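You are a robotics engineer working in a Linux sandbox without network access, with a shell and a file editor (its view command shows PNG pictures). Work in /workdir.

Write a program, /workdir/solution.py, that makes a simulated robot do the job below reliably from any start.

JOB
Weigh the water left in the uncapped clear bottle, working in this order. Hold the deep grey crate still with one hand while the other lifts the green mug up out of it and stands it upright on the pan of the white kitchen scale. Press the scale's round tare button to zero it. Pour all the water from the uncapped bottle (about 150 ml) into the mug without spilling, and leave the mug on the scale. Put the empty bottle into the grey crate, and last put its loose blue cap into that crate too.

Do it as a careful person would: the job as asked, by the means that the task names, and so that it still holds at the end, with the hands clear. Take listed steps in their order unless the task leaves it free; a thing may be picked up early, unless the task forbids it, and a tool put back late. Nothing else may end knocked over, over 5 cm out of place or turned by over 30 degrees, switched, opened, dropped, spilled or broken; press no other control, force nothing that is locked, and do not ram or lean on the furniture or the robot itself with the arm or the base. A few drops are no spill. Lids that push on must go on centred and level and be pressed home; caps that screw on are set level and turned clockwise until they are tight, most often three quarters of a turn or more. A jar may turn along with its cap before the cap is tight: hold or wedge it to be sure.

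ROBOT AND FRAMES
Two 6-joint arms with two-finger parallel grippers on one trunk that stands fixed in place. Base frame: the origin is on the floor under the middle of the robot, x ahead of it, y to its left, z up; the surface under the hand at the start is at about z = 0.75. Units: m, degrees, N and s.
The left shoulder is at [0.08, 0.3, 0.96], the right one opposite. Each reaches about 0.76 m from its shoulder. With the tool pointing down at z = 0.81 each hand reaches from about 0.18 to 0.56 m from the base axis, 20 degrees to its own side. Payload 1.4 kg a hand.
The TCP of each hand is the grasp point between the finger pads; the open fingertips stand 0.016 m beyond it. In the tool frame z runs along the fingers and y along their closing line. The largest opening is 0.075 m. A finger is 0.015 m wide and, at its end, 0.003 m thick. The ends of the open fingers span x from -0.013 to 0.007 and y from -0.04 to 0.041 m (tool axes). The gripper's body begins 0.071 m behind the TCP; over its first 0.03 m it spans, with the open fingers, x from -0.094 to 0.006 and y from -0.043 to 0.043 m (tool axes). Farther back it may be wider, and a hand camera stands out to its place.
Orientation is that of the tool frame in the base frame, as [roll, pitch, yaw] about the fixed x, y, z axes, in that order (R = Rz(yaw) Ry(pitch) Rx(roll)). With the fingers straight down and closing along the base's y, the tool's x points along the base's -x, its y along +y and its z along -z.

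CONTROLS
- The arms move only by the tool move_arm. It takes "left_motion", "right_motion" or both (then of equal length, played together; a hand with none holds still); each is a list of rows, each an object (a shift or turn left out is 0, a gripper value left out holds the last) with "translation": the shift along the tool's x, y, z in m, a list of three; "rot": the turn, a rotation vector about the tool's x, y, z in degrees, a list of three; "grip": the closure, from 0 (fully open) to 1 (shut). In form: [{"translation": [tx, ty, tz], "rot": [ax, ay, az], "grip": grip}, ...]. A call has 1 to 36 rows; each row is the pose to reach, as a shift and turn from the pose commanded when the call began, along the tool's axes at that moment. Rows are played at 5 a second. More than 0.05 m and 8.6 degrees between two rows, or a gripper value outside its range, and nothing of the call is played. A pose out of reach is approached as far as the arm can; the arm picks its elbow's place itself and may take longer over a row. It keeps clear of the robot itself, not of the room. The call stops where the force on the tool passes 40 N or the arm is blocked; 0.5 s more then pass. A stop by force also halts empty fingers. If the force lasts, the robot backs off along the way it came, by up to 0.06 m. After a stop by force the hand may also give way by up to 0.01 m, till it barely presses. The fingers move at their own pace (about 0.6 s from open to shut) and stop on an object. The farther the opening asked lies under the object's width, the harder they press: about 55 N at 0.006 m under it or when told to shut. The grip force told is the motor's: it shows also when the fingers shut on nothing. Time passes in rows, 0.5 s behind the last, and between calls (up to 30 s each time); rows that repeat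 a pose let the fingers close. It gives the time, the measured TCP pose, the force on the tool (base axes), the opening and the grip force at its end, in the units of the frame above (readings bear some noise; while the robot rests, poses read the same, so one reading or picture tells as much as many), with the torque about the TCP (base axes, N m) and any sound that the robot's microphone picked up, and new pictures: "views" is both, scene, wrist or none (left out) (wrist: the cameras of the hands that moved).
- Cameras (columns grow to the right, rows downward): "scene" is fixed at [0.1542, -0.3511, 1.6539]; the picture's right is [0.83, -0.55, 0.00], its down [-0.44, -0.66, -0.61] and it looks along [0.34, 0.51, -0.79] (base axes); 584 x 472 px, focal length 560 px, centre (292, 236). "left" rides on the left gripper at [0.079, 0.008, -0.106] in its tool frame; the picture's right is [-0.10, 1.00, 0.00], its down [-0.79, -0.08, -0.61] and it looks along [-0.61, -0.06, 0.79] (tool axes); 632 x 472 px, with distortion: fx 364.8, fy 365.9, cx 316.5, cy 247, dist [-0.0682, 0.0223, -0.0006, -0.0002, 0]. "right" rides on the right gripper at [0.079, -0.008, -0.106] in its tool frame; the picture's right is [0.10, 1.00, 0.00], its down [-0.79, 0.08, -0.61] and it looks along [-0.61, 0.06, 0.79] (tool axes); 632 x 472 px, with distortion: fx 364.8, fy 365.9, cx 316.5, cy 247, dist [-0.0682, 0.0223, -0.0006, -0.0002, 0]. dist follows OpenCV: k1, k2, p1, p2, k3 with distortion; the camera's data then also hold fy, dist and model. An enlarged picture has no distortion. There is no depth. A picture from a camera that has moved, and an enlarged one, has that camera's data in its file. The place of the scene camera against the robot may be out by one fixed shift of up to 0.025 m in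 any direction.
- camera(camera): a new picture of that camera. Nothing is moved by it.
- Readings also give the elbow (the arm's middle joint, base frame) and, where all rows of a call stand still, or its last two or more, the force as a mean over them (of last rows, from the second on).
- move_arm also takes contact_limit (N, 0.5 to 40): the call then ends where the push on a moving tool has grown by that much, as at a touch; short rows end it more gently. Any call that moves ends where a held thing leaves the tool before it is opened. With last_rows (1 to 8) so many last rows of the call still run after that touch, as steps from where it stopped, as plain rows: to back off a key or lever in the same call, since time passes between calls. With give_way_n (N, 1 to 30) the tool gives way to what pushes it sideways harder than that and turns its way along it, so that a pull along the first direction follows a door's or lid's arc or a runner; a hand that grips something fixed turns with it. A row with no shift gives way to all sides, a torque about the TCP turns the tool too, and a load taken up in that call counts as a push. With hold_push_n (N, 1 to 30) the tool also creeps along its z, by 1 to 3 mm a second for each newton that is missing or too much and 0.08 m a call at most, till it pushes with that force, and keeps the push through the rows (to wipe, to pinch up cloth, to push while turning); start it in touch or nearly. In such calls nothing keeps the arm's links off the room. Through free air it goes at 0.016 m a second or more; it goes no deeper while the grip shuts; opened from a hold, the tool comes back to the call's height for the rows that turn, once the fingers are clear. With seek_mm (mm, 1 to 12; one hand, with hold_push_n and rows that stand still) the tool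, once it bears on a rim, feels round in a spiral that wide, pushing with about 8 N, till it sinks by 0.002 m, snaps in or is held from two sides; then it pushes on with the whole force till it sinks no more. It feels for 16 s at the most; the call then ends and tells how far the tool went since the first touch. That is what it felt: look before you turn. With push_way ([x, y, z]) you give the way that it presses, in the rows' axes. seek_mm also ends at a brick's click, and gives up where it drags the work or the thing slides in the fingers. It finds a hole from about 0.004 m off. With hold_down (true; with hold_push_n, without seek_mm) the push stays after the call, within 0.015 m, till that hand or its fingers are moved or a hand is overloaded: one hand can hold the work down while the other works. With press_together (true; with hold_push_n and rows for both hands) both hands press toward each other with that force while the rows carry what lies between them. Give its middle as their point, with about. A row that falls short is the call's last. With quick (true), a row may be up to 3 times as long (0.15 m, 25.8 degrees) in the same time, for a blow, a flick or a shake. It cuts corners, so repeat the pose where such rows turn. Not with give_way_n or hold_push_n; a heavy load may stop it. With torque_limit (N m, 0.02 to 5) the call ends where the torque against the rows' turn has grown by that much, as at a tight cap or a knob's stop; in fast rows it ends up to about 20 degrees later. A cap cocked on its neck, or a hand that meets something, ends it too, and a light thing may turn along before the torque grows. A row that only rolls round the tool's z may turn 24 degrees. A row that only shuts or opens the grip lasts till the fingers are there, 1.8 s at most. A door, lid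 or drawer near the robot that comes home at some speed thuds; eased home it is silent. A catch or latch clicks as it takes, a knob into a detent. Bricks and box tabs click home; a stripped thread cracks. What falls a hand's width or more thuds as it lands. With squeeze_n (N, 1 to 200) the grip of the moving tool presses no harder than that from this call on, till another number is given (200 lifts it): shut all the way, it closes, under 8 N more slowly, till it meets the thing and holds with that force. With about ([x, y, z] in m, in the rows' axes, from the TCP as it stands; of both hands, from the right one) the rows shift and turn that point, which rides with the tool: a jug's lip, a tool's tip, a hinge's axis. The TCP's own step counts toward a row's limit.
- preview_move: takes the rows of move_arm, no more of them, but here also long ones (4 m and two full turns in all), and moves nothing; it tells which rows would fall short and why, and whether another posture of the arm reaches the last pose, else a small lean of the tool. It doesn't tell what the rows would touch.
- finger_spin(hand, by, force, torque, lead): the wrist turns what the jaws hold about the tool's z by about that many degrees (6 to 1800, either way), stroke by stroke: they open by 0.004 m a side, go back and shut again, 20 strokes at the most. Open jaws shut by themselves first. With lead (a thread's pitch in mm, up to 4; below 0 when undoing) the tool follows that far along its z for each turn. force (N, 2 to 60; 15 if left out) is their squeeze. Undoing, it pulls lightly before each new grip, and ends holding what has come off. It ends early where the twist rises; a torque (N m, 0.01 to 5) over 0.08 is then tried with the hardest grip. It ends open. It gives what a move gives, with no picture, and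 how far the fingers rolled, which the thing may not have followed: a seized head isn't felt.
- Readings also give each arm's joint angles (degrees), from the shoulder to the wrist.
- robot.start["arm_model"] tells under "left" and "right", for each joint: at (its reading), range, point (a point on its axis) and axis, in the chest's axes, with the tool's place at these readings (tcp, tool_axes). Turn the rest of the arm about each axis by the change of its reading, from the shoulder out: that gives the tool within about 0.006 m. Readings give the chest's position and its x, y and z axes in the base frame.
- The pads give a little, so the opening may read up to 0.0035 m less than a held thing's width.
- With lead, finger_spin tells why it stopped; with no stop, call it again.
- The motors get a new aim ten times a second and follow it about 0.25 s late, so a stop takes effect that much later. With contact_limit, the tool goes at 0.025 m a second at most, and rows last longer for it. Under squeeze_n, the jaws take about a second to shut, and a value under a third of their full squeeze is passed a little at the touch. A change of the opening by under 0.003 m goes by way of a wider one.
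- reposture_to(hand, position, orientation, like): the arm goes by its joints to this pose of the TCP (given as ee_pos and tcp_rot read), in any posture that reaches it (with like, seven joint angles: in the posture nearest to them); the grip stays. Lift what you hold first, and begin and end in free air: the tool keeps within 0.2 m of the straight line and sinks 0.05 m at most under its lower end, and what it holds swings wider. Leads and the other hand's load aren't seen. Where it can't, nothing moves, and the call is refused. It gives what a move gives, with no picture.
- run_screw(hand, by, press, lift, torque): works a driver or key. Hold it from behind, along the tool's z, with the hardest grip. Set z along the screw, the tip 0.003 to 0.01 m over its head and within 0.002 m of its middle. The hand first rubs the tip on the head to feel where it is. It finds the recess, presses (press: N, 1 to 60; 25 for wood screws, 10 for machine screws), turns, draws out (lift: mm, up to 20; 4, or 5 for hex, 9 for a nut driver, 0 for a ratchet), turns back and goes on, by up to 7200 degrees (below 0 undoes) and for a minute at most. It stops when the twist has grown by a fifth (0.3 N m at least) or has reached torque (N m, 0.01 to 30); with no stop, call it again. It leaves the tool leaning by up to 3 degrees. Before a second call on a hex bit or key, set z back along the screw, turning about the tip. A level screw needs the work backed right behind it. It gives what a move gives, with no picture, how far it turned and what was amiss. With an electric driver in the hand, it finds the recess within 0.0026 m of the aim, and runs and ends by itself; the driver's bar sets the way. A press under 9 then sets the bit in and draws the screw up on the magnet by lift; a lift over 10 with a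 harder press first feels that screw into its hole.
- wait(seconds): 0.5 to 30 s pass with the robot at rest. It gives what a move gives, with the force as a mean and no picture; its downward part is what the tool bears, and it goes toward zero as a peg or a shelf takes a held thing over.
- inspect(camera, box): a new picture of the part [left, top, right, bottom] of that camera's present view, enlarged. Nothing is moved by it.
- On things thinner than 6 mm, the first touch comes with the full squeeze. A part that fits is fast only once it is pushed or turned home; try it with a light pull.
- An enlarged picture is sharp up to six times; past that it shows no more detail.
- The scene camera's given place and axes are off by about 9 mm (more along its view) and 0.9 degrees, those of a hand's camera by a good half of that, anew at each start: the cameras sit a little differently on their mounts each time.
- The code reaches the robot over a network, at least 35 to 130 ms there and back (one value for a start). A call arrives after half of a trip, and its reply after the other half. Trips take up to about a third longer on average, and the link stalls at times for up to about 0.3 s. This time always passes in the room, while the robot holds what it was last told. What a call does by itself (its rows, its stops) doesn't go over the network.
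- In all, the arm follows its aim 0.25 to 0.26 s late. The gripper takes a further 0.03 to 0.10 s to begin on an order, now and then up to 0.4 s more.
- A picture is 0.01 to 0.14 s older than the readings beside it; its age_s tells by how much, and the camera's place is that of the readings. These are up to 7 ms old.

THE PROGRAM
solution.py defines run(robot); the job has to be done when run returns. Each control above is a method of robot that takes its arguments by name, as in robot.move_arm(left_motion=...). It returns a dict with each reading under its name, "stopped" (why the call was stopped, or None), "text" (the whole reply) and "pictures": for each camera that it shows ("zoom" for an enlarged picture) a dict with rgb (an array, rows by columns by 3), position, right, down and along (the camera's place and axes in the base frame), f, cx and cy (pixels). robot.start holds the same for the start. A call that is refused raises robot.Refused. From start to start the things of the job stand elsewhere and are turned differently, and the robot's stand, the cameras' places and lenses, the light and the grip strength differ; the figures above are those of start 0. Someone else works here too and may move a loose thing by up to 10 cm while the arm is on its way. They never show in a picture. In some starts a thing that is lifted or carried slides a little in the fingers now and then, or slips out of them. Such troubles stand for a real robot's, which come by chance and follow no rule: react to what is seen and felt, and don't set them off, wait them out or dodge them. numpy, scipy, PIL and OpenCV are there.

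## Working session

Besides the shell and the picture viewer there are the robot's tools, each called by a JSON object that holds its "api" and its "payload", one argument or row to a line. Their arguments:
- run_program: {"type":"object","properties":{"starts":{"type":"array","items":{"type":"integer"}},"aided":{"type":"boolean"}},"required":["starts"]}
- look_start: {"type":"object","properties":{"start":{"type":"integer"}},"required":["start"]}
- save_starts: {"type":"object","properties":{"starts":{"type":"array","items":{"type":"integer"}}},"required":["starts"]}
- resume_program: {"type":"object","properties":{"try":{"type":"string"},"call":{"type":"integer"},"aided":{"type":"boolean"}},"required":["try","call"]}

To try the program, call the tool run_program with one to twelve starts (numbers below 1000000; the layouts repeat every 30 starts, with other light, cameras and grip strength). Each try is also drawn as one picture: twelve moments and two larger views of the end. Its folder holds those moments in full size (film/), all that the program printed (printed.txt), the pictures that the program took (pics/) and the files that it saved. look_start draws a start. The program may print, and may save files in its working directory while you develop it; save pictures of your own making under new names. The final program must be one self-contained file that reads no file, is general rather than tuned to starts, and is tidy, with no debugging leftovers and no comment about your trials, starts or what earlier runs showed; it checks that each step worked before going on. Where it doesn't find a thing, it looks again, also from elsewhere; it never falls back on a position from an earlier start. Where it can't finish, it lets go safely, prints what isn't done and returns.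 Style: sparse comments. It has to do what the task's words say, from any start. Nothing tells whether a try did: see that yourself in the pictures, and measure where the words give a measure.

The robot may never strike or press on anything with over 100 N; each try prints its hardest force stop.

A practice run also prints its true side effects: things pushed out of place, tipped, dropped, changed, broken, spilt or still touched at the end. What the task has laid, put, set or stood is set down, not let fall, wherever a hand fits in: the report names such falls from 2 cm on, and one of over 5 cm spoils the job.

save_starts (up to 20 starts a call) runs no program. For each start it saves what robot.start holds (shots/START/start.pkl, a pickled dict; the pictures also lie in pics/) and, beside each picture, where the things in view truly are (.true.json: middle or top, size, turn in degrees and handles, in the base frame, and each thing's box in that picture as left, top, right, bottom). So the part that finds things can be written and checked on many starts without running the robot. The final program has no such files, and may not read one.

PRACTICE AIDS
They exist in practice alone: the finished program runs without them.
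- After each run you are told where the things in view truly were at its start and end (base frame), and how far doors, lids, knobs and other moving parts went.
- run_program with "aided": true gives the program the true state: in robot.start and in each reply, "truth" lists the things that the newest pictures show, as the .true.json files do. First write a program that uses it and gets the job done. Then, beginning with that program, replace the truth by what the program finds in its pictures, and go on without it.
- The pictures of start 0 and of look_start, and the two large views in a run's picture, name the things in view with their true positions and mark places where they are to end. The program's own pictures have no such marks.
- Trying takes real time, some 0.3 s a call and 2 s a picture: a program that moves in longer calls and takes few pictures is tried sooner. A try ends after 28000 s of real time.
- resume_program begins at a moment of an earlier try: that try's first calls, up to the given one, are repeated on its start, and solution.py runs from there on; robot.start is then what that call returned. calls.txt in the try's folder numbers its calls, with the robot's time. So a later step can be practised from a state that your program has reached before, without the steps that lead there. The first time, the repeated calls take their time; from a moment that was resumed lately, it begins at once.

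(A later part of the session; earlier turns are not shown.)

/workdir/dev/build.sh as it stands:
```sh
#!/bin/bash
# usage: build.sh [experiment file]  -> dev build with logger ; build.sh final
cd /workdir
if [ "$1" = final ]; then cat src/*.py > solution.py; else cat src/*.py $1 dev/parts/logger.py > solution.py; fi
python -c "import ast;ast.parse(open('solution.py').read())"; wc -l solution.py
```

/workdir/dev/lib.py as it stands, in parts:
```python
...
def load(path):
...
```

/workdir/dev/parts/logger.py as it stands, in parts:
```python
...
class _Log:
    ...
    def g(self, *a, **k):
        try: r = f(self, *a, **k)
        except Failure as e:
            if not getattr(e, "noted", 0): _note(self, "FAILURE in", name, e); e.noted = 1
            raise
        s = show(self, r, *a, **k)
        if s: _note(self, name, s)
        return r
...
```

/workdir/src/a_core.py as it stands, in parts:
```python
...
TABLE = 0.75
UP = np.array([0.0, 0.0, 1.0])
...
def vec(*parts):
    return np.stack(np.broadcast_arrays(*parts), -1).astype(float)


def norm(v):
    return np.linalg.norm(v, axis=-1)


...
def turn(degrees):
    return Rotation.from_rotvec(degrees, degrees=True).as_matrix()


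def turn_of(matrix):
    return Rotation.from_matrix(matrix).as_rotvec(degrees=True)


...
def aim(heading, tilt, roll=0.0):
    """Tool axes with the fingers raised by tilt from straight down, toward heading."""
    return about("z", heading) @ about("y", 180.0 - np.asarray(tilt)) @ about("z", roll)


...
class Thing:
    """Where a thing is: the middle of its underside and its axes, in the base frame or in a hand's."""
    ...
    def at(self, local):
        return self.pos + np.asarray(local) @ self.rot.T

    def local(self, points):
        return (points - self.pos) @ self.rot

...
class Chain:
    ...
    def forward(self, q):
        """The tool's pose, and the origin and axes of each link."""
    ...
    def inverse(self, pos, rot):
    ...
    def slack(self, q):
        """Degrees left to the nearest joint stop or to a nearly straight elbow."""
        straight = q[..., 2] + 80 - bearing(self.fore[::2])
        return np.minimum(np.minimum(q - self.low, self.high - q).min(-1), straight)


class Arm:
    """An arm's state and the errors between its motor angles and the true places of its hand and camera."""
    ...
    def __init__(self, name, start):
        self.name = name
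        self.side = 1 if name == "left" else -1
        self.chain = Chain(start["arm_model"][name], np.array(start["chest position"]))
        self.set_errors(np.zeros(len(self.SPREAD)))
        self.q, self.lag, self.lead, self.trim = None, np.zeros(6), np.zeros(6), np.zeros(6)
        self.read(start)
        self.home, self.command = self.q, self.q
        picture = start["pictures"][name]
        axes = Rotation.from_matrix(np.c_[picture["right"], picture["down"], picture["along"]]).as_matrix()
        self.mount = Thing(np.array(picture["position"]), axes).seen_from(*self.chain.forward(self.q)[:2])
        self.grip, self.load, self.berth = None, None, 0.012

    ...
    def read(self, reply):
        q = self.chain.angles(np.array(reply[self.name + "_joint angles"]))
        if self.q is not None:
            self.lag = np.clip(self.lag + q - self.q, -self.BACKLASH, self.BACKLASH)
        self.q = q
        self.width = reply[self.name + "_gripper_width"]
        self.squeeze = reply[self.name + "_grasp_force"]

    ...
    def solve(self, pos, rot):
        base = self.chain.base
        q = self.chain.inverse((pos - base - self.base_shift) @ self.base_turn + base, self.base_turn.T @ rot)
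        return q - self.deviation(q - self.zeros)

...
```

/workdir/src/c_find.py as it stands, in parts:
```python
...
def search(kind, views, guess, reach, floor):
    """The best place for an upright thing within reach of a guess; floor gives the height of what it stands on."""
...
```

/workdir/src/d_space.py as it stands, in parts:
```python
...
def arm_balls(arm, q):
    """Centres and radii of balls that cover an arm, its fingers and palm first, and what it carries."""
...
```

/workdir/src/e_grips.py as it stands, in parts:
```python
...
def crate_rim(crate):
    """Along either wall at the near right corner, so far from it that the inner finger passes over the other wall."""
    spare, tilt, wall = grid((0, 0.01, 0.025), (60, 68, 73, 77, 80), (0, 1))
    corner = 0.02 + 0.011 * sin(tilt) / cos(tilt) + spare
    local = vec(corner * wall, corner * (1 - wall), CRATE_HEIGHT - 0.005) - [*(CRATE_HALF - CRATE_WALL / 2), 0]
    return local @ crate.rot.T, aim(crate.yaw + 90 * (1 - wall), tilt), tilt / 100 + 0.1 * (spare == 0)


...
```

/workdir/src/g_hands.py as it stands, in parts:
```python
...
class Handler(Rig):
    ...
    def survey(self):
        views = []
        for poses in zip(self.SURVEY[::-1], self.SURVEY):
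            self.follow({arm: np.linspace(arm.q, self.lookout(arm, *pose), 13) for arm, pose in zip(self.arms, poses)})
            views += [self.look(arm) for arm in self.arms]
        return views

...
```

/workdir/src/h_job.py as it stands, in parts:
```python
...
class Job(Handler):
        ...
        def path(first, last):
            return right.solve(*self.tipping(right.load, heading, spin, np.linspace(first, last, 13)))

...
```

```bash
cd /workdir && cat dev/parts/exp5.py | head -40; grep -l preview dev/parts/*.py dev/*.py; cat dev/sim.py; cat dev/t24.py; python - <<'E'
from dev.lib import *
L=load('runs/012_start39')
for c in (53,55,58,64,69): print(c,L[c][1].keys(),L[c][2]['text'][:900].replace('\n',' | '));print()
E
```

```text
def run(robot):
    j = Job(robot)
    try:
        j.orient()
        j.stand_mug()
        j.tare()
        j.pour()
        j.stow_bottle()
        j.stow_cap()
    except Failure as e:
        print(e)
# kinematic stand-in for the robot: checks the planning offline with true places
from dev.off import *
def desc(rot):
    z=rot[:,2];return f"h{bearing(-rot[:,0]+z):.0f} t{np.degrees(np.arccos(-z[2])):.0f}"
WID={'crate':.012,'mug':.004,'cap':.031}
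imprint=lambda *a:None
Job.pick.__globals__['imprint']=imprint
class Dry(Job):
    verbose=True
    def __init__(s,n,seed=None,shift={}):
        class Rb: pass
        rb=Rb();rb.start=pickle.load(open(f'shots/{n}/start.pkl','rb'));super().__init__(rb);T=[]
        for f in glob.glob(f'shots/{n}/pics/*.true.json'): T+=json.load(open(f))['things']
        s.things=true_things({'truth':T});s.notes=[];s.rows=0;s.minroom=1
        if 'mug' not in s.things: s.things['mug']=Thing(s.things['crate'].at([-.029,-.03,.012]),about('z',180.))
        if 'cap' not in s.things: s.things['cap']=Thing(s.things['scale'].at([.13,-.12,0]),np.eye(3))
        for k,v in shift.items(): s.things[k].pos=s.things[k].pos+v
        if seed is not None:
            X=sorted(glob.glob('runs/0*/x.pkl'));x=pickle.load(open(X[(seed*7+n)%len(X)],'rb'));rng=np.random.default_rng(seed+n)
            for a,e in zip(s.arms,x.reshape(2,-1)): a.set_errors(e*a.SPREAD)
            for t in s.things.values(): t.pos=t.pos+vec(*rng.normal(size=2)*.002,0)
        for a,p in zip(s.arms,(s.SURVEY[0],s.SURVEY[-1])): a.q=s.lookout(a,*p)
    def play(s,paths,speed=1,**o):
        s.rows+=len(list(s.timed(paths,speed).values())[0])+4
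        for a,p in paths.items():
            if a.chain.slack(p).min()<0: s.notes.append(f'LIMIT {a.name} {a.chain.slack(p).min():.1f}')
            a.q=p[-1]
    def fingers(s,arm,w,force=200): arm.width=w if w or force==200 else s.gw
    def take(s,arm,grip,onward):
        s.gw=np.mean(grip.widths);return super().take(arm,grip,onward)
    def choose(s,arm,grip,onward):
        t=time.time();p,r=super().choose(arm,grip,onward)
        s.notes.append(f"{arm.name[0]}:{grip.candidates.__name__} {desc(r)} m{s.space(arm,grip.touch).merit([p[None]],r[None])[0]:.1f}");return p,r
    def call(s,*a,**k): pass
    def best_tipping(s,*a):
        r=super().best_tipping(*a)
        if s.right.load: s.notes.append(f'pour h{r[1]} m{r[0]:.2f}')
        return r
    def confirm(s,*a): return True
    def find(s,*a,**k): pass
    def look(s,arm): pass
    def check_load(s,arm): return True
    def read_display(s,arm):
        s.notes.append(f'vp{len(list(s.viewpoints(arm,"scale")))}');s.rest(arm);return 0
    def press_down(s,arm,pos,rot,lag):
        s.slide(arm,pos,rot)
        if arm.load:
            sp=s.space(arm.but(load=None),('floor',));g=dict(zip(sp.distances(pos[None]),sp.gaps(arm.q)));k=min(g,key=g.get)
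            s.notes.append(f"put {np.round(arm.load.carried_to(pos,rot).pos[:2],2)} {desc(rot)} {k}{g[k]*1000:.0f}")
    def withdraw(s,arm):
        if s.left.load and arm.grip is CRATE_RIM: s.notes.append('EARLY')
        super().withdraw(arm)
if __name__=='__main__':
    steps=(sys.argv[1] if sys.argv[1]!='all' else 'stand_mug,tare,pour,weigh,stow_bottle,stow_cap').split(',')
    for n in map(int,sys.argv[3:]):
        j=Dry(n,int(sys.argv[2]));t=time.time();c=j.things['crate'].pos[:2]
        try:
            for st in steps: getattr(j,st)()
        except Failure as e: j.notes.append('FAIL '+str(e))
        print(n,c,f'{time.time()-t:.0f}s rows{j.rows}',' | '.join(j.notes))
from dev.sim import *
class D(Dry):
    def press_down(s,arm,pos,rot,lag):
        super().press_down(arm,pos,rot,lag)
        (c1,r1),(c2,r2)=[arm_balls(a.but(load=None),a.q) for a in s.arms]
        Dm=norm(c1[:,None]-c2[None])-r1[:,None]-r2[None]
        for k in np.argsort(Dm.ravel())[:2]:
            i,j=np.unravel_index(k,Dm.shape);s.notes.append(f"{i}-{j} {Dm[i,j]*1000:.0f} {c1[i].round(2)} {c2[j].round(2)}")
for n in map(int,sys.argv[1:]):
    j=D(n,1)
    try: j.stand_mug()
    except Failure as e: j.notes.append(str(e))
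    print(n,j.things['crate'].pos[:2].round(2),' | '.join(j.notes))
53 dict_keys(['left_motion']) t: 106.4 | left_ee_pos: [0.4644, -0.0384, 0.874] | left_tcp_rot: [177.2, 30.0, -176.8] | left_ft_force: [0.0, -0.8, -1.2] | left_moment: [0.12, 0.04, 0.05] | left_gripper_width: 0.0071 | left_grasp_force: 44.6 | left_joint angles: [44.1, 51.0, 0.0, 56.4, 53.3, 113.6, 44.0] | left_elbow: [0.2213, 0.1444, 1.1265] | left hand out of reach, approached as far as the arm can: row 2 (row 2: the arm would meet the other arm; short by 0.009 m and 1.0 degrees) | right_ee_pos: [0.361, 0.0516, 0.9355] | right_tcp_rot: [159.7, 75.2, 159.6] | right_ft_force: [-1.9, -0.6, 0.7] | right_moment: [0.15, 0.04, 0.02] | right_gripper_width: 0.0104 | right_grasp_force: 26.0 | right_joint angles: [66.6, 20.5, 0.0, 120.1, -19.4, 152.5, 33.5] | right_elbow: [0.105, -0.1968, 1.2079] | left joints allow a turn about the tool's z of: [0.0, -70.0] | chest position: [-0.0001, 0.0, 0.96] | chest axes: [[1.0, 0.0, 0.0], [0.0, 1.0, 0.0001], [0.0, -0.0001, 1.0]

55 dict_keys(['left_motion']) t: 110.1 | left_ee_pos: [0.4641, -0.0386, 0.8737] | left_tcp_rot: [177.1, 30.0, -176.8] | left_ft_force: [-2.0, 2.4, -2.8] | left_moment: [0.13, 0.05, 0.04] | left_gripper_width: 0.0071 | left_grasp_force: 43.9 | left_joint angles: [44.2, 51.1, 0.0, 56.4, 53.3, 113.6, 44.0] | left_elbow: [0.2213, 0.1444, 1.1265] | left hand out of reach, approached as far as the arm can: row 1 (row 1: the arm would meet the other arm; short by 0.005 m and 1.0 degrees) | right_ee_pos: [0.361, 0.0517, 0.9355] | right_tcp_rot: [159.6, 75.2, 159.5] | right_ft_force: [-0.8, -1.7, 0.8] | right_moment: [0.11, 0.04, 0.02] | right_gripper_width: 0.0103 | right_grasp_force: 25.7 | right_joint angles: [66.6, 20.5, 0.0, 120.1, -19.4, 152.5, 33.5] | right_elbow: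 [0.105, -0.1968, 1.2079] | left joints allow a turn about the tool's z of: [0.0, -70.0] | chest position: [-0.0001, 0.0, 0.96] | chest axes: [[1.0, 0.0, 0.0], [0.0, 1.0, 0.0001], [0.0, -0.0001, 1.0

58 dict_keys(['right_motion']) t: 113.8 | left_ee_pos: [0.4641, -0.0386, 0.8736] | left_tcp_rot: [177.1, 30.0, -176.8] | left_ft_force: [-1.6, 1.8, -2.9] | left_moment: [0.1, 0.0, 0.02] | left_gripper_width: 0.0071 | left_grasp_force: 44.4 | left_joint angles: [44.2, 51.1, 0.0, 56.4, 53.3, 113.6, 44.0] | left_elbow: [0.2213, 0.1444, 1.1265] | right_ee_pos: [0.361, 0.0518, 0.9355] | right_tcp_rot: [159.5, 75.2, 159.5] | right_ft_force: [-1.0, 0.2, 0.7] | right_moment: [0.02, -0.05, -0.08] | right_gripper_width: 0.0462 | right_grasp_force: 0.1 | right_joint angles: [66.6, 20.4, 0.0, 120.2, -19.4, 152.5, 33.5] | right_elbow: [0.105, -0.1968, 1.2079] | right hand out of reach, approached as far as the arm can: row 1 (row 1: the arm would meet the other arm; short by 0.009 m and 1.0 degrees) | right joints allow a turn about the tool's z of: [80.0, 0.0] | chest position: [-0.0001, 0.0, 0.96] | chest axes: [[1.0, 0.0, 0.0], [0.0, 1.0, 0.0], [0.0, 0.0, 1.0]]

64 dict_keys(['left_motion', 'squeeze_n']) t: 122.3 | left_ee_pos: [0.4677, -0.0412, 0.8746] | left_tcp_rot: [177.7, 31.0, -176.3] | left_ft_force: [-0.3, 1.0, -1.6] | left_mean force: [0.22, 0.19, -1.06] | left_moment: [0.05, 0.05, -0.08] | left_gripper_width: 0.0399 | left_grasp_force: 0.1 | left_joint angles: [44.2, 51.1, 0.0, 56.4, 52.3, 114.1, 44.2] | left_elbow: [0.2213, 0.1444, 1.1265] | right_ee_pos: [0.3612, 0.0518, 0.9354] | right_tcp_rot: [159.6, 75.2, 159.5] | right_ft_force: [-1.2, 0.0, 0.0] | right_mean force: [-1.03, -0.49, 0.35] | right_moment: [0.05, -0.02, -0.08] | right_gripper_width: 0.0462 | right_grasp_force: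 0.0 | right_joint angles: [66.5, 20.5, 0.0, 120.1, -19.4, 152.4, 33.5] | right_elbow: [0.105, -0.1968, 1.2079] | left joints allow a turn about the tool's z of: [0.0, -70.0] | chest position: [-0.0001, 0.0, 0.96] | chest axes: [[1.0, 0.0, 0.0], [0.0, 1.0, 0.0], [0.0, 0.0, 1.0]]

69 dict_keys(['right_motion']) t: 132.0 | left_ee_pos: [0.4465, -0.052, 1.0446] | left_tcp_rot: [-169.5, 39.6, -168.2] | left_ft_force: [-1.8, 1.4, -1.6] | left_moment: [-0.01, -0.06, 0.01] | left_gripper_width: 0.0749 | left_grasp_force: 0.1 | left_joint angles: [47.2, 39.0, 0.0, 42.3, 66.4, 116.4, 47.5] | left_elbow: [0.1874, 0.1605, 1.1677] | right_ee_pos: [0.3638, 0.0524, 1.029] | right_tcp_rot: [164.1, 75.5, 164.5] | right_ft_force: [0.5, 0.2, -2.3] | right_moment: [0.03, -0.03, -0.02] | right_gripper_width: 0.0749 | right_grasp_force: 0.0 | right_joint angles: [66.2, 11.6, 0.0, 108.2, 0.9, 151.8, 31.6] | right_elbow: [0.0876, -0.2302, 1.2207] | right hand out of reach, approached as far as the arm can: row 8 (row 8: the arm would meet the other arm; short by 0.014 m and 0.0 degrees) | right joints allow a turn about the tool's z of: [80.0, 0.0] | chest position: [-0.0001, 0.0, 0.96] | chest axes: [[1.0, 0.0, 0.0], [0.0, 1.0, 0.0], [0.0, 0.0, 1.0]]
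```

```bash
cd /workdir && cat > dev/parts/exp6.py <<'E'

def run(robot):
    import pickle
    j = Job(robot); L, R = j.arms
    for a in j.arms: a.SAG = Arm.SAG * 0
    rng = np.random.default_rng(int(robot.start["left_ee_pos"][0] * 1e4)); out = []
    def gap(ql, qr):
        (c1, r1), (c2, r2) = arm_balls(L, ql), arm_balls(R, qr)
        return (norm(c1[..., :, None, :] - c2[..., None, :, :]) - r1[:, None] - r2).min((-1, -2))
    while len(out) < 400:
        crate = Thing(vec(rng.uniform(.45, .57), rng.uniform(.16, .3), TABLE), np.eye(3))
        off, rot, _ = crate_rim(crate); i = rng.integers(len(off))
        qr = R.solve(crate.pos + off[i] + UP * rng.choice([0, 0, .06]), rot[i])
        p = vec(crate.pos[0] + rng.uniform(-.08, .04), crate.pos[1] + rng.uniform(-.34, -.0), rng.uniform(.85, 1.06))
        ql = L.solve(p, aim(rng.uniform(-90, 40), rng.uniform(20, 60)))
        if min(L.chain.slack(ql), R.chain.slack(qr)) < 3: continue
        if not -0.03 < gap(ql, qr) < 0.02: continue
        q0 = L.solve(vec(.42, .33, 1.08), aim(0, 35))
        s = np.linspace(0, 1, 200)[:, None]; path = q0 + s * (ql - q0); g = gap(path, qr)
        if g[0] < .06: continue
        k = np.argmax(g < 0.05)
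        pl = np.r_[np.linspace(L.q, q0, 7)[1:], np.linspace(q0, path[k], 5)[1:], np.linspace(path[k], ql, 27)[1:]]
        pr = np.r_[np.linspace(R.q, qr, 7)[1:], np.tile(qr, (30, 1))]
        kw = {}
        for a, q in ((L, pl), (R, pr)):
            o = Thing(*a.chain.forward(a.q)[:2]); pos, rr, _ = a.chain.forward(q)
            kw[a.name + "_motion"] = [{"translation": t.tolist(), "rot": r.tolist()} for t, r in zip(o.local(pos), turn_of(o.rot.T @ rr))]
        try: r = robot.preview_move(**kw)
        except robot.Refused as e: print(e); continue
        out.append((pl, pr, r))
        if len(out) < 4: print(r)
    pickle.dump(out, open("prev.pkl", "wb"))
E
dev/build.sh dev/parts/exp6.py
```

```text
1555 solution.py
```

{"api": "run_program", "payload": {
  "starts": [0],
  "aided": true
}}

```text
start 0: the program ran to its end; ended at 33 s after 400 calls; force stops 0; side effects: none; picture: runs/013_start0/film.png
truly, at the start (base frame, m): spare crate middle [0.51, 0.28, 0.835], turned 0.0 degrees; mug middle [0.462, 0.25, 0.809], turned 180.0 degrees; kitchen scale pan top [0.498, -0.01, 0.768], turned -90.0 degrees; kitchen scale tare button middle [0.394, -0.065, 0.769], slid to -0.0 (shut 0.0, open 0.002); water bottle middle [0.4, -0.154, 0.856], turned 150.0 degrees; lid middle [0.61, -0.13, 0.756], turned -90.0 degrees; kitchen scale middle [0.48, -0.01, 0.759], turned -90.0 degrees
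truly, at the end (base frame, m): spare crate middle [0.51, 0.28, 0.835], turned 0.0 degrees; mug middle [0.462, 0.25, 0.809], turned 180.0 degrees; kitchen scale pan top [0.498, -0.01, 0.768], turned -90.0 degrees; kitchen scale tare button middle [0.394, -0.065, 0.769], slid to -0.0 (shut 0.0, open 0.002); water bottle middle [0.4, -0.154, 0.856], turned 150.0 degrees; lid middle [0.61, -0.13, 0.756], turned -90.0 degrees; kitchen scale middle [0.48, -0.01, 0.759], turned -90.0 degrees
truly, parts that move: kitchen scale tare button slides from 0 (shut) to 2 (open) mm: -0 at the start, -0 to -0 on the way, -0 at the end
osture of the arm reaches the last pose)', 'left hand would fall short': 'row 33, 34, 35, 36 (row 33: the arm would meet the other arm; short by 0.013 m and 1.0 degrees; another posture of the arm reaches the last pose)', 'truth': [{'name': 'spare crate', 'centre': [0.51, 0.28, 0.835], 'size': [0.4, 0.3, 0.17], 'yaw': 0.0, 'tilt': 0, 'foot_top_z': [0.75, 0.92], 'handles': [[0.315, 0.28, 0.905], [0.705, 0.28, 0.905]]}, {'name': 'mug', 'centre': [0.462, 0.25, 0.809], 'size': [0.116, 0.078, 0.095], 'yaw': 180.0, 'tilt': 0, 'foot_top_z': [0.762, 0.857], 'handles': [[0.408, 0.25, 0.817]]}, {'name': 'kitchen scale pan', 'top': [0.498, -0.01, 0.768], 'size': [0.146, 0.14], 'yaw': -90.0}, {'name': 'kitchen scale tare button', 'centre': [0.394, -0.065, 0.769], 'handles': [[0.394, -0.065, 0.771]], 'moves': 'slides', 'axis': [0.0, 0.0, -1.0], 'now': -0.0, 'shut_open': [0.0, 0.002]}, {'name': 'water bottle', 'centre': [0.4, -0.154, 0.856], 'size': [0.064, 0.064, 0.213], 'yaw': 150.0, 'tilt': 0, 'foot_top_z': [0.75, 0.963]}, {'name': 'lid', 'centre': [0.61, -0.13, 0.756], 'size': [0.032, 0.032, 0.013], 'yaw': -90.0, 'tilt': 0, 'foot_top_z': [0.75, 0.763]}, {'name':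 'kitchen scale', 'centre': [0.48, -0.01, 0.759], 'size': [0.17, 0.22, 0.018], 'yaw': -90.0, 'tilt': 0, 'foot_top_z': [0.75, 0.768]}], 'pictures': {}}
{'stopped': None, 'text': 'every row is in reach', 'every row is in reach': '', 'truth': [{'name': 'spare crate', 'centre': [0.51, 0.28, 0.835], 'size': [0.4, 0.3, 0.17], 'yaw': 0.0, 'tilt': 0, 'foot_top_z': [0.75, 0.92], 'handles': [[0.315, 0.28, 0.905], [0.705, 0.28, 0.905]]}, {'name': 'mug', 'centre': [0.462, 0.25, 0.809], 'size': [0.116, 0.078, 0.095], 'yaw': 180.0, 'tilt': 0, 'foot_top_z': [0.762, 0.857], 'handles': [[0.408, 0.25, 0.817]]}, {'name': 'kitchen scale pan', 'top': [0.498, -0.01, 0.768], 'size': [0.146, 0.14], 'yaw': -90.0}, {'name': 'kitchen scale tare button', 'centre': [0.394, -0.065, 0.769], 'handles': [[0.394, -0.065, 0.771]], 'moves': 'slides', 'axis': [0.0, 0.0, -1.0], 'now': -0.0, 'shut_open': [0.0, 0.002]}, {'name': 'water bottle', 'centre': [0.4, -0.154, 0.856], 'size': [0.064, 0.064, 0.213], 'yaw': 150.0, 'tilt': 0, 'foot_top_z': [0.75, 0.963]}, {'name': 'lid', 'centre': [0.61, -0.13, 0.756], 'size': [0.032, 0.032, 0.013], 'yaw': -90.0, 'tilt': 0, 'foot_top_z': [0.75, 0.763]}, {'name': 'kitchen scale', 'centre': [0.48, -0.01, 0.759], 'size': [0.17, 0.22, 0.018], 'yaw': -90.0, 'tilt': 0, 'foot_top_z': [0.75, 0.768]}], 'pictures': {}}
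```

```bash
cd /workdir && cat > dev/t27.py <<'E'
from dev.off import *
import re,collections
out=pickle.load(open('runs/013_start0/prev.pkl','rb'));s=load('runs/013_start0')[0][2]
A=[Arm(h,s) for h in('left','right')]
for a in A: a.SAG=Arm.SAG*0
print(collections.Counter(re.sub(r'[\d.]+,? ?','',o[2]['text'])[:130] for o in out).most_common(6))
def DD(ql,qr):
    (c1,r1),(c2,r2)=arm_balls(A[0],ql),arm_balls(A[1],qr)
    return norm(c1[...,:,None,:]-c2[...,None,:,:])-r1[:,None]-r2
part=lambda i:['fing','palm','wrist','cam','up','elbow','fore','link'][np.searchsorted([18,22,24,27,30,31,35],i,'right')]
hit=collections.defaultdict(list);ok=collections.defaultdict(list);data=[]
for pl,pr,r in out:
    m=re.search(r'left hand would fall short: row (\d+).*?\(row \d+: ([^;]*);',r['text'])
    if 'right hand' in r['text'] and not m: continue
    if m and ('other arm' not in m[2] or int(m[1])<11): continue
    k=int(m[1])-1 if m else 35
    D=DD(pl[k],pr[k]);i,j=np.unravel_index(D.argmin(),D.shape)
    (hit if m else ok)[part(i),part(j)].append(round(D.min()*1000))
    data+=[(pl[n],pr[n],0) for n in range(9,k+(not m))]+([(pl[k],pr[k],1)] if m else [])
for k in sorted(set(hit)|set(ok)): print(k,'hit',len(hit[k]),np.percentile(hit[k],[0,50,90,100]) if hit[k] else '','ok',len(ok[k]),min(ok[k],default=''))
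pickle.dump(data,open('dev/prevdata.pkl','wb'))
E
python -m dev.t27
```

```text
[('every row is in reach', 260), ('left hand would fall short: row (row : the arm would meet the other arm; short by m and degrees; another posture of the arm reache', 140)]
('cam', 'cam') hit 6 [ 5.  11.  16.5 18. ] ok 0 
('cam', 'fing') hit 36 [-30.   -7.5   6.   12. ] ok 137 -30
('cam', 'fore') hit 1 [18. 18. 18. 18.] ok 0 
('cam', 'link') hit 12 [-18.   -3.5   1.9   4. ] ok 7 2
('cam', 'palm') hit 15 [-30.  -16.    1.4  12. ] ok 32 -28
('cam', 'wrist') hit 9 [-33.  -21.  -15.4 -13. ] ok 10 -30
('elbow', 'fing') hit 2 [-2.   2.5  6.1  7. ] ok 0 
('elbow', 'link') hit 7 [-3. 17. 25. 28.] ok 1 17
('fing', 'fing') hit 2 [0.  0.5 0.9 1. ] ok 40 -19
('fing', 'link') hit 0  ok 2 1
('fore', 'fing') hit 3 [ 8.  11.  26.2 30. ] ok 0 
('fore', 'fore') hit 0  ok 1 13
('fore', 'link') hit 9 [ 8.  18.  26.8 34. ] ok 0 
('fore', 'palm') hit 1 [9. 9. 9. 9.] ok 0 
('link', 'fing') hit 11 [-6.  4.  6.  7.] ok 7 5
('link', 'link') hit 4 [11.  16.5 19.7 20. ] ok 0 
('link', 'palm') hit 3 [-1.   5.  13.8 16. ] ok 1 12
('palm', 'fing') hit 3 [-15.   -9.   -4.2  -3. ] ok 10 -25
('up', 'fing') hit 0  ok 1 6
('up', 'link') hit 7 [ 6.  10.  14.8 19. ] ok 1 12
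('wrist', 'fing') hit 8 [-13.   -8.5  -3.9   1. ] ok 10 -20
('wrist', 'palm') hit 1 [-16. -16. -16. -16.] ok 0 
```

```bash
cd /workdir && cat > dev/t28.py <<'E'
from dev.off import *
from scipy.optimize import minimize,differential_evolution
data=pickle.load(open('dev/prevdata.pkl','rb'));s=load('runs/013_start0')[0][2]
A=[Arm(h,s) for h in('left','right')]
print(np.round(s['arm_model']['left']['point'],3),A[0].chain.wrist,A[0].chain.fore,A[0].chain.link)
QL,QR,Y=map(np.array,zip(*data))
keep=np.zeros(len(Y),bool)
for i in range(len(Y)):
    keep[i]=Y[i] or (i+1<len(Y) and (Y[i+1] or abs(QR[i+1]-QR[i]).max()>0)) or i%4==0
QL,QR,Y=QL[keep],QR[keep],Y[keep];print(len(Y),Y.sum())
def pts(a,q,x):
    pos,rot,((S,u),(E,f),(H,l))=a.chain.forward(q)
    W=H+l[...,0]*a.chain.link+l[...,2]*x[0]
    T=pos+rot@vec(x[1],0,x[2]);W2=pos+rot@vec(x[1],0,x[3])
    t=np.linspace(0,1,9)[:,None]
    seg=[p[:,None]+t*(q_-p)[:,None] for p,q_ in((S,E),(E,H),(H,W),(W2,T))]
    return np.concatenate(seg,1),np.repeat(x[4:8],9)
def gap(x):
    (c1,r1),(c2,r2)=pts(A[0],QL,x),pts(A[1],QR,x)
    return (norm(c1[:,:,None]-c2[:,None])-r1[:,None]-r2).min((1,2))
def res(x): 
    g=gap(x);return np.maximum(np.where(Y,g,-g)+.0005,0)*1000
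best=None
rng=np.random.default_rng(0)
for k in range(8):
    x0=np.array([.0,-.04,-.07,-.15,.05,.05,.05,.04])+rng.normal(size=8)*.012
    r=least_squares(res,x0,loss='soft_l1',x_scale=.01,max_nfev=40)
    print(r.cost.round(1),r.x.round(3),(res(r.x)>1).sum(),res(r.x).max().round(1))
E
python -m dev.t28
```

```text
[[ 0.06   0.3   -0.041]
 [ 0.08   0.3    0.   ]
 [ 0.08   0.3    0.   ]
 [ 0.198  0.301  0.236]
 [ 0.44   0.302  0.166]
 [ 0.48   0.302  0.093]
 [ 0.441  0.302  0.057]] [-0.044   0.     -0.1663] [0.245 0.    0.06 ] 0.0739795888202689
2920 140
1738.9 [ 0.043 -0.043 -0.099 -0.099  0.046  0.019  0.054  0.061] 134 96.8
1728.1 [ 0.032 -0.04  -0.095 -0.095  0.049  0.025  0.058  0.06 ] 121 93.4
2170.9 [-0.003 -0.053 -0.133 -0.151  0.07   0.04   0.052  0.065] 133 106.5
1738.0 [ 0.041 -0.042 -0.097 -0.097  0.046  0.02   0.054  0.061] 131 96.3
1738.7 [ 0.042 -0.042 -0.098 -0.098  0.046  0.019  0.054  0.061] 133 96.7
1737.9 [ 0.04  -0.042 -0.098 -0.098  0.046  0.02   0.055  0.061] 130 96.1
1738.6 [ 0.042 -0.042 -0.098 -0.098  0.046  0.02   0.054  0.061] 132 96.6
1737.7 [ 0.039 -0.041 -0.097 -0.097  0.047  0.021  0.055  0.061] 130 95.9
```

```bash
cd /workdir && cat > dev/t28.py <<'E'
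from dev.off import *
data=pickle.load(open('dev/prevdata.pkl','rb'));s=load('runs/013_start0')[0][2]
A=[Arm(h,s) for h in('left','right')]
for a in A: a.SAG=Arm.SAG*0
QL,QR,Y=map(np.array,zip(*data))
keep=np.zeros(len(Y),bool)
for i in range(len(Y)):
    keep[i]=Y[i] or (i+1<len(Y) and (Y[i+1] or abs(QR[i+1]-QR[i]).max()>0)) or i%4==0
QL,QR,Y=QL[keep],QR[keep],Y[keep];print(len(Y),Y.sum())
(c1,r1),(c2,r2)=arm_balls(A[0],QL),arm_balls(A[1],QR)
D=norm(c1[:,:,None]-c2[:,None])-r1[:,None]-r2
grp=np.r_[[0]*18,[1]*4,2,3,4,5,6,7,7,7,8,9,10,11,12,13,14,15]
def gap(x): o=x[grp];return (D-o[:,None]-o).min((1,2))
def res(x): 
    g=gap(x);return np.r_[np.maximum(np.where(Y,g,-g)+.0005,0)*1000,x*20]
rng=np.random.default_rng(0)
for k in range(5):
    x0=np.r_[-.04,[0.005]*15]+rng.normal(size=16)*.005
    r=least_squares(res,x0,loss='soft_l1',x_scale=.01,max_nfev=60);e=res(r.x)[:len(Y)]
    print(r.cost.round(1),(r.x*1000).round(),(e>1).sum(),np.sort(e[Y==1])[-8:].round(),np.sort(e[Y==0])[-8:].round())
E
python -m dev.t28
```

```text
2920 140
440.6 [-12. -30. -11.   5. -24. -23. -18.   3.  10.   1.  13.   8.  -3.  17.  -1.   8.] 108 [10. 11. 11. 13. 14. 14. 17. 29.] [ 7.  8.  8.  8. 10. 12. 14. 15.]
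756.3 [-43.  -6. -27.  11. -17. -24. -26.   3.  10.  13.  13.   3.  16.  16.  -1.   8.] 117 [18. 19. 19. 20. 21. 21. 22. 29.] [ 9.  9. 10. 13. 13. 15. 16. 18.]
389.4 [-12. -36. -11.   5. -30. -34. -18.   3.  10.  12.  11.   1.  17.  16.  -7.   8.] 103 [10. 11. 11. 13. 14. 14. 15. 21.] [ 7.  8.  8.  9. 10. 12. 13. 15.]
429.8 [-13. -27. -11.   4.  -9. -42. -18.   3.  10.  16.   0.   9.  -2.  17.  -1.   8.] 105 [10. 11. 11. 11. 12. 14. 14. 28.] [ 8.  9.  9. 10. 12. 12. 15. 15.]
397.9 [-12. -27. -10.   4. -29. -98. -18.   3.  10.   0.  12.  -0.  17.  16.  -1.   8.] 100 [10. 11. 12. 13. 15. 15. 18. 21.] [ 7.  8.  8.  9. 10. 12. 12. 15.]
```

```bash
cd /workdir && cat >> dev/t28.py <<'E'
E
python - <<'E'
src=open('/workdir/dev/t28.py').read().split('def res')[0];exec(src)
for f,c,w,l in ((0,0,0,15),(-10,-10,5,15),(-10,-15,5,13),(-10,-15,8,17),(-99,-99,8,17),(-10,-99,10,17),(-5,-10,8,17),(-99,-99,15,17)):
    x=np.r_[f,f,w,w,c,c,c,[l]*9]/1000;g=gap(x)*1000
    print(f,c,w,l,'hit gaps pct',np.percentile(g[Y==1],[0,10,50,90,97,100]).round(),'ok',np.percentile(g[Y==0],[0,1,5]).round())
E
```

```text
2920 140
0 0 0 15 hit gaps pct [-39. -24. -14.  -7.  -2.   4.] ok [-45. -31. -23.]
-10 -10 5 15 hit gaps pct [-33. -21. -10.  -1.   2.  13.] ok [-28. -17.  -8.]
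-10 -15 5 13 hit gaps pct [-29. -17.  -6.   1.   5.  20.] ok [-24. -13.  -3.]
-10 -15 8 17 hit gaps pct [-37. -25. -13.  -3.  -0.  16.] ok [-32. -18.  -7.]
-99 -99 8 17 hit gaps pct [-37. -24. -11.  43.  79.  86.] ok [-32. -16.  -3.]
-10 -99 10 17 hit gaps pct [-37. -24. -12.  23.  73.  86.] ok [-32. -17.  -4.]
-5 -10 8 17 hit gaps pct [-37. -25. -14.  -8.  -3.  11.] ok [-32. -21. -12.]
-99 -99 15 17 hit gaps pct [-38. -25. -12.  37.  77.  86.] ok [-32. -17.  -4.]
```

```bash
cd /workdir && python - <<'E'
from dev.off import *
L=load('runs/012_start39');a=Arm('left',L[0][2]);print(a.chain.low,a.chain.high)
a.read(L[75][2]);o=Thing(*a.chain.forward(a.q)[:2])
rows=L[76][1]['left_motion']
q=np.array([a.chain.inverse(o.at(r['translation']),o.rot@turn(r['rot'])) for r in rows]);print(q[8:20].round(1))
import glob
mx=np.full(6,-999.);mn=-mx
for r in sorted(glob.glob('runs/01[12]*/log.pkl')):
    L=load(r[:-8])
    for h in('left','right'):
        a=Arm(h,L[0][2])
        for n,k,rp in L:
            if h+'_joint angles' in rp: a.read(rp);mx=np.maximum(mx,a.q);mn=np.minimum(mn,a.q)
print(mn,mx)
E
cat runs/012_start3/printed.txt; grep -v "^[0-9]* spot" runs/012_start3/trace.txt | tail -32 | cut -c1-200;  grep "spot" runs/012_start3/trace.txt | tail -22 | cut -c1-200
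```

```text
[-173.  -88.  -88.  -88.  -88. -118.] [148. 118.  85.  88.  88. 118.]
[[-25.8  18.4 -32.2  78.7   9.6 -14.4]
 [-21.9  15.7 -29.8  80.3   7.3  -8.5]
 [-17.7  12.8 -27.2  82.    4.8  -2.3]
 [-13.3   9.8 -24.4  83.6   2.3   4.2]
 [ -8.9   6.7 -21.5  85.3  -0.3  10.7]
 [ -4.5   3.6 -18.5  86.8  -2.9  17.1]
 [ -0.3   0.6 -15.6  88.3  -5.3  23.4]
 [  3.7  -2.3 -12.7  89.6  -7.7  29.2]
 [  7.3  -4.8 -10.1  90.8  -9.7  34.5]
 [ 10.4  -7.   -7.9  91.8 -11.5  39. ]
 [ 12.8  -8.6  -6.2  92.5 -12.9  42.4]
 [ 14.3  -9.7  -5.1  92.9 -13.7  44.6]]
[ -67.4  -47.8  -59.9  -71.1  -75.2 -111.4] [ 69.3  74.4  73.5  87.7  76.1 113.4]
Trouble: a move was stopped: stopped in row 20 (left hand): the held thing left the tool; the commanded pose is now the measured one.
Trouble: the bottle is not to be seen.
Trouble: the bottle is not to be seen.
Trouble: the bottle is not to be seen.
Trouble: the bottle is not to be seen.
Trouble: the bottle is not to be seen.
Trouble: the bottle is not to be seen.
Not done: put the cap into the crate.
185 confirm cap True s0.94 err[1, 2, 3]
187 take w30.3 f16.0
189 check_load cap w30.3 s0.94 lean1 true1 err[-1, 3, 3]
190 play STOP stopped in row 20 (left hand): the held thing left the tool; the commanded pose is now the measured one
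190 FAILURE in travel a move was stopped: stopped in row 20 (left hand): the held thing left the tool; the commanded pose is now the measured one
194 free left
195 free right
196 free left
237 FAILURE in find the bottle is not to be seen
239 free left
240 free right
241 free left
282 FAILURE in find the bottle is not to be seen
284 free left
285 free right
286 free left
327 FAILURE in find the bottle is not to be seen
329 free left
330 free right
331 free left
372 FAILURE in find the bottle is not to be seen
374 free left
375 free right
376 free left
417 FAILURE in find the bottle is not to be seen
419 free left
420 free right
421 free left
462 FAILURE in find the bottle is not to be seen
464 free left
465 free right
466 free left
327 spot bottle False [386, 148, 763] s1.00 n4 err[-1, 1, 1]
363 spot crate True [508, 228, 750] s0.48 n20
363 spot scale True [479, -59, 750] s0.62 n20 err[-1, 1, 0]
363 spot mug True [485, -61, 768] s0.44 n20 err[-1, 0, 0]
363 spot bottle False [386, 148, 763] s1.00 n20 err[-1, 1, 1]
368 spot bottle False [386, 148, 763] s1.00 n2 err[-1, 1, 1]
370 spot bottle False [386, 148, 763] s1.00 n3 err[-1, 1, 1]
372 spot bottle False [386, 148, 763] s1.00 n4 err[-1, 1, 1]
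408 spot crate True [509, 228, 750] s0.48 n20
408 spot scale True [480, -59, 750] s0.63 n20 err[0, 1, 0]
408 spot mug True [486, -61, 768] s0.48 n20 err[0, 0, 0]
408 spot bottle False [386, 148, 763] s1.00 n20 err[-1, 1, 1]
413 spot bottle False [386, 148, 763] s1.00 n2 err[-1, 1, 1]
415 spot bottle False [386, 148, 763] s1.00 n3 err[-1, 1, 1]
417 spot bottle False [386, 148, 763] s1.00 n4 err[-1, 1, 1]
453 spot crate True [508, 228, 750] s0.48 n20
453 spot scale True [480, -59, 750] s0.60 n20 err[0, 1, 0]
453 spot mug True [486, -61, 768] s0.45 n20 err[0, 0, 0]
453 spot bottle False [386, 148, 763] s1.00 n20 err[-1, 1, 1]
458 spot bottle False [386, 148, 763] s1.00 n2 err[-1, 1, 1]
460 spot bottle False [386, 148, 763] s1.00 n3 err[-1, 1, 1]
462 spot bottle False [386, 148, 763] s1.00 n4 err[-1, 1, 1]
```

```bash
cd /workdir && python - <<'E'
from dev.off import *
L=load('runs/012_start39');a=Arm('left',L[0][2])
# integrate the rows as given, ignoring stops, and compare with measured angles
o=Thing(*a.chain.forward(a.q)[:2])
for i,(n,k,r) in enumerate(L[:80]):
    if 'left_motion' in k and 'rot' in k['left_motion'][-1]:
        before=a.q
        rows=k['left_motion'];e=rows[-1]
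        st=r.get('stopped') or [v for kk,v in r.items() if 'out of reach' in kk]
        a.read(r)
        om=Thing(*a.chain.forward(before)[:2])
        qe=a.chain.inverse(om.at(e['translation']),om.rot@turn(e['rot']))
        if i>48: print(i,len(rows),'from-measured end',qe.round(1),'meas',a.q.round(1),st and st[0][:50])
    elif 'left_joint angles' in r: a.read(r)
E
```

```text
49 19 from-measured end [-12.1  19.5 -13.8  51.1 -12.1  13.9] meas [-12.   20.6 -12.6  52.1 -11.6  14.4] []
51 28 from-measured end [-44.4  50.3 -33.3  52.9  24.  -44.8] meas [-44.2  51.1 -36.3  55.2  23.8 -44.2] []
53 5 from-measured end [-44.1  51.5 -29.6  46.8  24.1 -44.8] meas [-44.1  51.  -33.6  53.3  23.6 -44. ] row 2 (row 2: the arm would meet the other arm; sh
55 31 from-measured end [-14.   22.1 -19.9  57.6 -18.1  25.8] meas [-44.2  51.1 -33.6  53.3  23.6 -44. ] row 1 (row 1: the arm would meet the other arm; sh
62 30 from-measured end [-12.6  34.  -38.1  64.1 -18.9  27. ] meas [-44.2  51.1 -33.6  53.3  23.6 -44. ] row 1 (row 1: the arm would meet the other arm; sh
63 6 from-measured end [-43.8  52.2 -29.1  48.2  23.3 -43.5] meas [-44.2  51.1 -33.6  53.3  23.6 -44. ] row 1 (row 1: the arm would meet the other arm; sh
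65 8 from-measured end [-47.   45.2 -37.7  62.1  25.8 -47.4] meas [-46.8  45.3 -36.8  60.5  25.5 -47. ] []
66 10 from-measured end [-47.   38.9 -44.5  64.4  26.1 -47. ] meas [-47.2  38.9 -45.7  65.2  26.4 -47.5] []
70 25 from-measured end [-35.1  11.7 -13.   66.8   6.4 -23.8] meas [-44.7  35.2 -41.7  58.5  25.  -45.1] row 7 (row 7: the arm would meet the other arm; sh
72 30 from-measured end [ 11.7 -14.7   6.7  82.1 -15.3  39.8] meas [-44.7  35.2 -41.8  58.5  25.  -45.1] row 1 (row 1: the arm would meet the other arm; sh
76 22 from-measured end [ 14.8 -10.   -4.8  93.1 -14.   45.3] meas [ -5.3   4.8 -19.7  87.7  -1.1  17.2] row 15 (row 15: joint 4 at its end (1 is at the sh
79 12 from-measured end [-35.3  12.8 -11.6  67.1   5.9 -24.2] meas [-35.2  12.1 -11.7  67.2   5.6 -23.7] []
```

```bash
cd /workdir && python - <<'E'
from dev.off import *
L,arms,V=survey('runs/012_start39');a=arms[0]
print(a.solve(vec(.28,.33,1.06),aim(-30,22,0)).round(1))
for c in (72,76):
    a.read(L[c-1][2]);o=Thing(*a.chain.forward(a.q)[:2]);rows=L[c][1]['left_motion']
    print(c,L[c][1].keys(),len(rows))
    for r in rows[:3]+rows[-3:]: print('  ',np.round(r['translation'],3),np.round(r['rot'],1),a.chain.inverse(o.at(r['translation']),o.rot@turn(r['rot'])).round(1))
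print(L[77][1],L[78][1].keys())
E
```

```text
[ 11.8 -15.    9.1  80.7 -16.6  39.4]
72 dict_keys(['left_motion']) 30
   [-0.006 -0.002 -0.003] [ 0.9 -0.6 -0.8] [-44.4  34.9 -42.3  58.   24.6 -45.1]
   [-0.012 -0.003 -0.007] [ 1.7 -1.  -1.5] [-44.1  34.6 -42.8  57.8  24.2 -45.3]
   [-0.02  -0.005 -0.01 ] [ 2.6 -1.6 -2.5] [-43.7  34.3 -43.6  57.5  23.6 -45.4]
   [ 0.054  0.375 -0.171] [10.1 24.6 34.8] [ 11.4 -14.4   6.6  81.9 -15.1  39.2]
   [ 0.054  0.376 -0.172] [10.2 24.5 35.1] [ 11.7 -14.7   6.7  82.1 -15.3  39.8]
   [ 0.054  0.376 -0.172] [10.2 24.5 35.1] [ 11.7 -14.7   6.7  82.1 -15.3  39.8]
76 dict_keys(['left_motion']) 22
   [ 0.008  0.015 -0.024] [-0.8  3.9  2.6] [-45.   30.8 -42.8  70.7  21.1 -43.1]
   [ 0.006  0.022 -0.024] [-1.   4.3  3.3] [-44.2  30.3 -42.4  71.1  20.6 -41.9]
   [ 0.002  0.033 -0.025] [-1.4  4.9  4.4] [-42.9  29.5 -41.7  71.6  19.8 -39.9]
   [ 0.053  0.375 -0.171] [ 9.9 24.6 34.9] [ 14.3  -9.7  -5.1  92.9 -13.7  44.6]
   [ 0.054  0.376 -0.172] [10.1 24.6 35.1] [ 14.8 -10.   -4.8  93.1 -14.   45.3]
   [ 0.054  0.376 -0.172] [10.1 24.6 35.1] [ 14.8 -10.   -4.8  93.1 -14.   45.3]
{'left_motion': [{'grip': 0.0}, {'grip': 0.0}, {'grip': 0.0}], 'squeeze_n': 200} dict_keys(['right_motion', 'squeeze_n'])
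```

```bash
cd /workdir && python - <<'E'
from dev.off import *
L=load('runs/012_start39')
for c in range(69,78): print(c,L[c][0],list(L[c][1]),L[c][2]['left_joint angles'],L[c][2]['left_ee_pos'],L[c][2]['left_ft_force'],L[c][2]['right_ee_pos'],L[c][2]['right_ft_force'],L[c][2]['stopped'])
E
```

```text
69 move_arm ['right_motion'] [47.2, 39.0, 0.0, 42.3, 66.4, 116.4, 47.5] [0.4465, -0.052, 1.0446] [-1.8, 1.4, -1.6] [0.3638, 0.0524, 1.029] [0.5, 0.2, -2.3] None
70 move_arm ['left_motion', 'right_motion'] [44.7, 35.2, 0.0, 48.3, 58.5, 115.0, 45.1] [0.4669, -0.0439, 1.0569] [11.5, -9.0, 1.6] [0.3919, 0.0224, 1.0244] [-8.6, 5.2, -2.1] None
71 wait ['seconds'] [44.7, 35.2, 0.0, 48.3, 58.4, 115.0, 45.1] [0.467, -0.0439, 1.057] [11.0, -7.6, 1.7] [0.392, 0.0223, 1.0245] [-7.6, 3.9, -2.1] None
72 move_arm ['left_motion'] [44.7, 35.2, 0.0, 48.2, 58.5, 115.0, 45.1] [0.4671, -0.0439, 1.057] [4.8, -1.3, -5.0] [0.3921, 0.0223, 1.0247] [-6.8, 3.7, -1.2] None
73 wait ['seconds'] [44.7, 35.2, 0.0, 48.2, 58.4, 115.0, 45.1] [0.4671, -0.044, 1.0573] [5.0, -2.1, -4.0] [0.3921, 0.0223, 1.0248] [-7.6, 3.5, -2.1] None
74 move_arm ['right_motion'] [45.1, 32.8, 0.0, 48.5, 63.9, 113.3, 44.6] [0.4439, -0.0327, 1.064] [-0.9, 0.5, 0.1] [0.2762, -0.3445, 1.073] [-1.6, 0.5, -3.2] None
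75 wait ['seconds'] [45.1, 32.8, 0.0, 48.5, 63.9, 113.3, 44.5] [0.4439, -0.0327, 1.0639] [0.3, 0.4, 0.1] [0.2762, -0.3445, 1.073] [-1.7, 1.0, -3.1] None
76 move_arm ['left_motion'] [5.3, 4.8, 0.0, 70.3, 87.7, 88.9, -17.2] [0.3543, 0.2823, 1.1018] [4.0, -0.1, 4.5] [0.2763, -0.3445, 1.0732] [-0.7, 0.9, -3.0] None
77 move_arm ['left_motion', 'squeeze_n'] [5.3, 4.8, 0.0, 70.3, 87.7, 88.9, -17.2] [0.3543, 0.2823, 1.1017] [3.0, -1.0, 3.0] [0.2764, -0.3445, 1.0732] [-1.8, 1.5, -1.5] None
```

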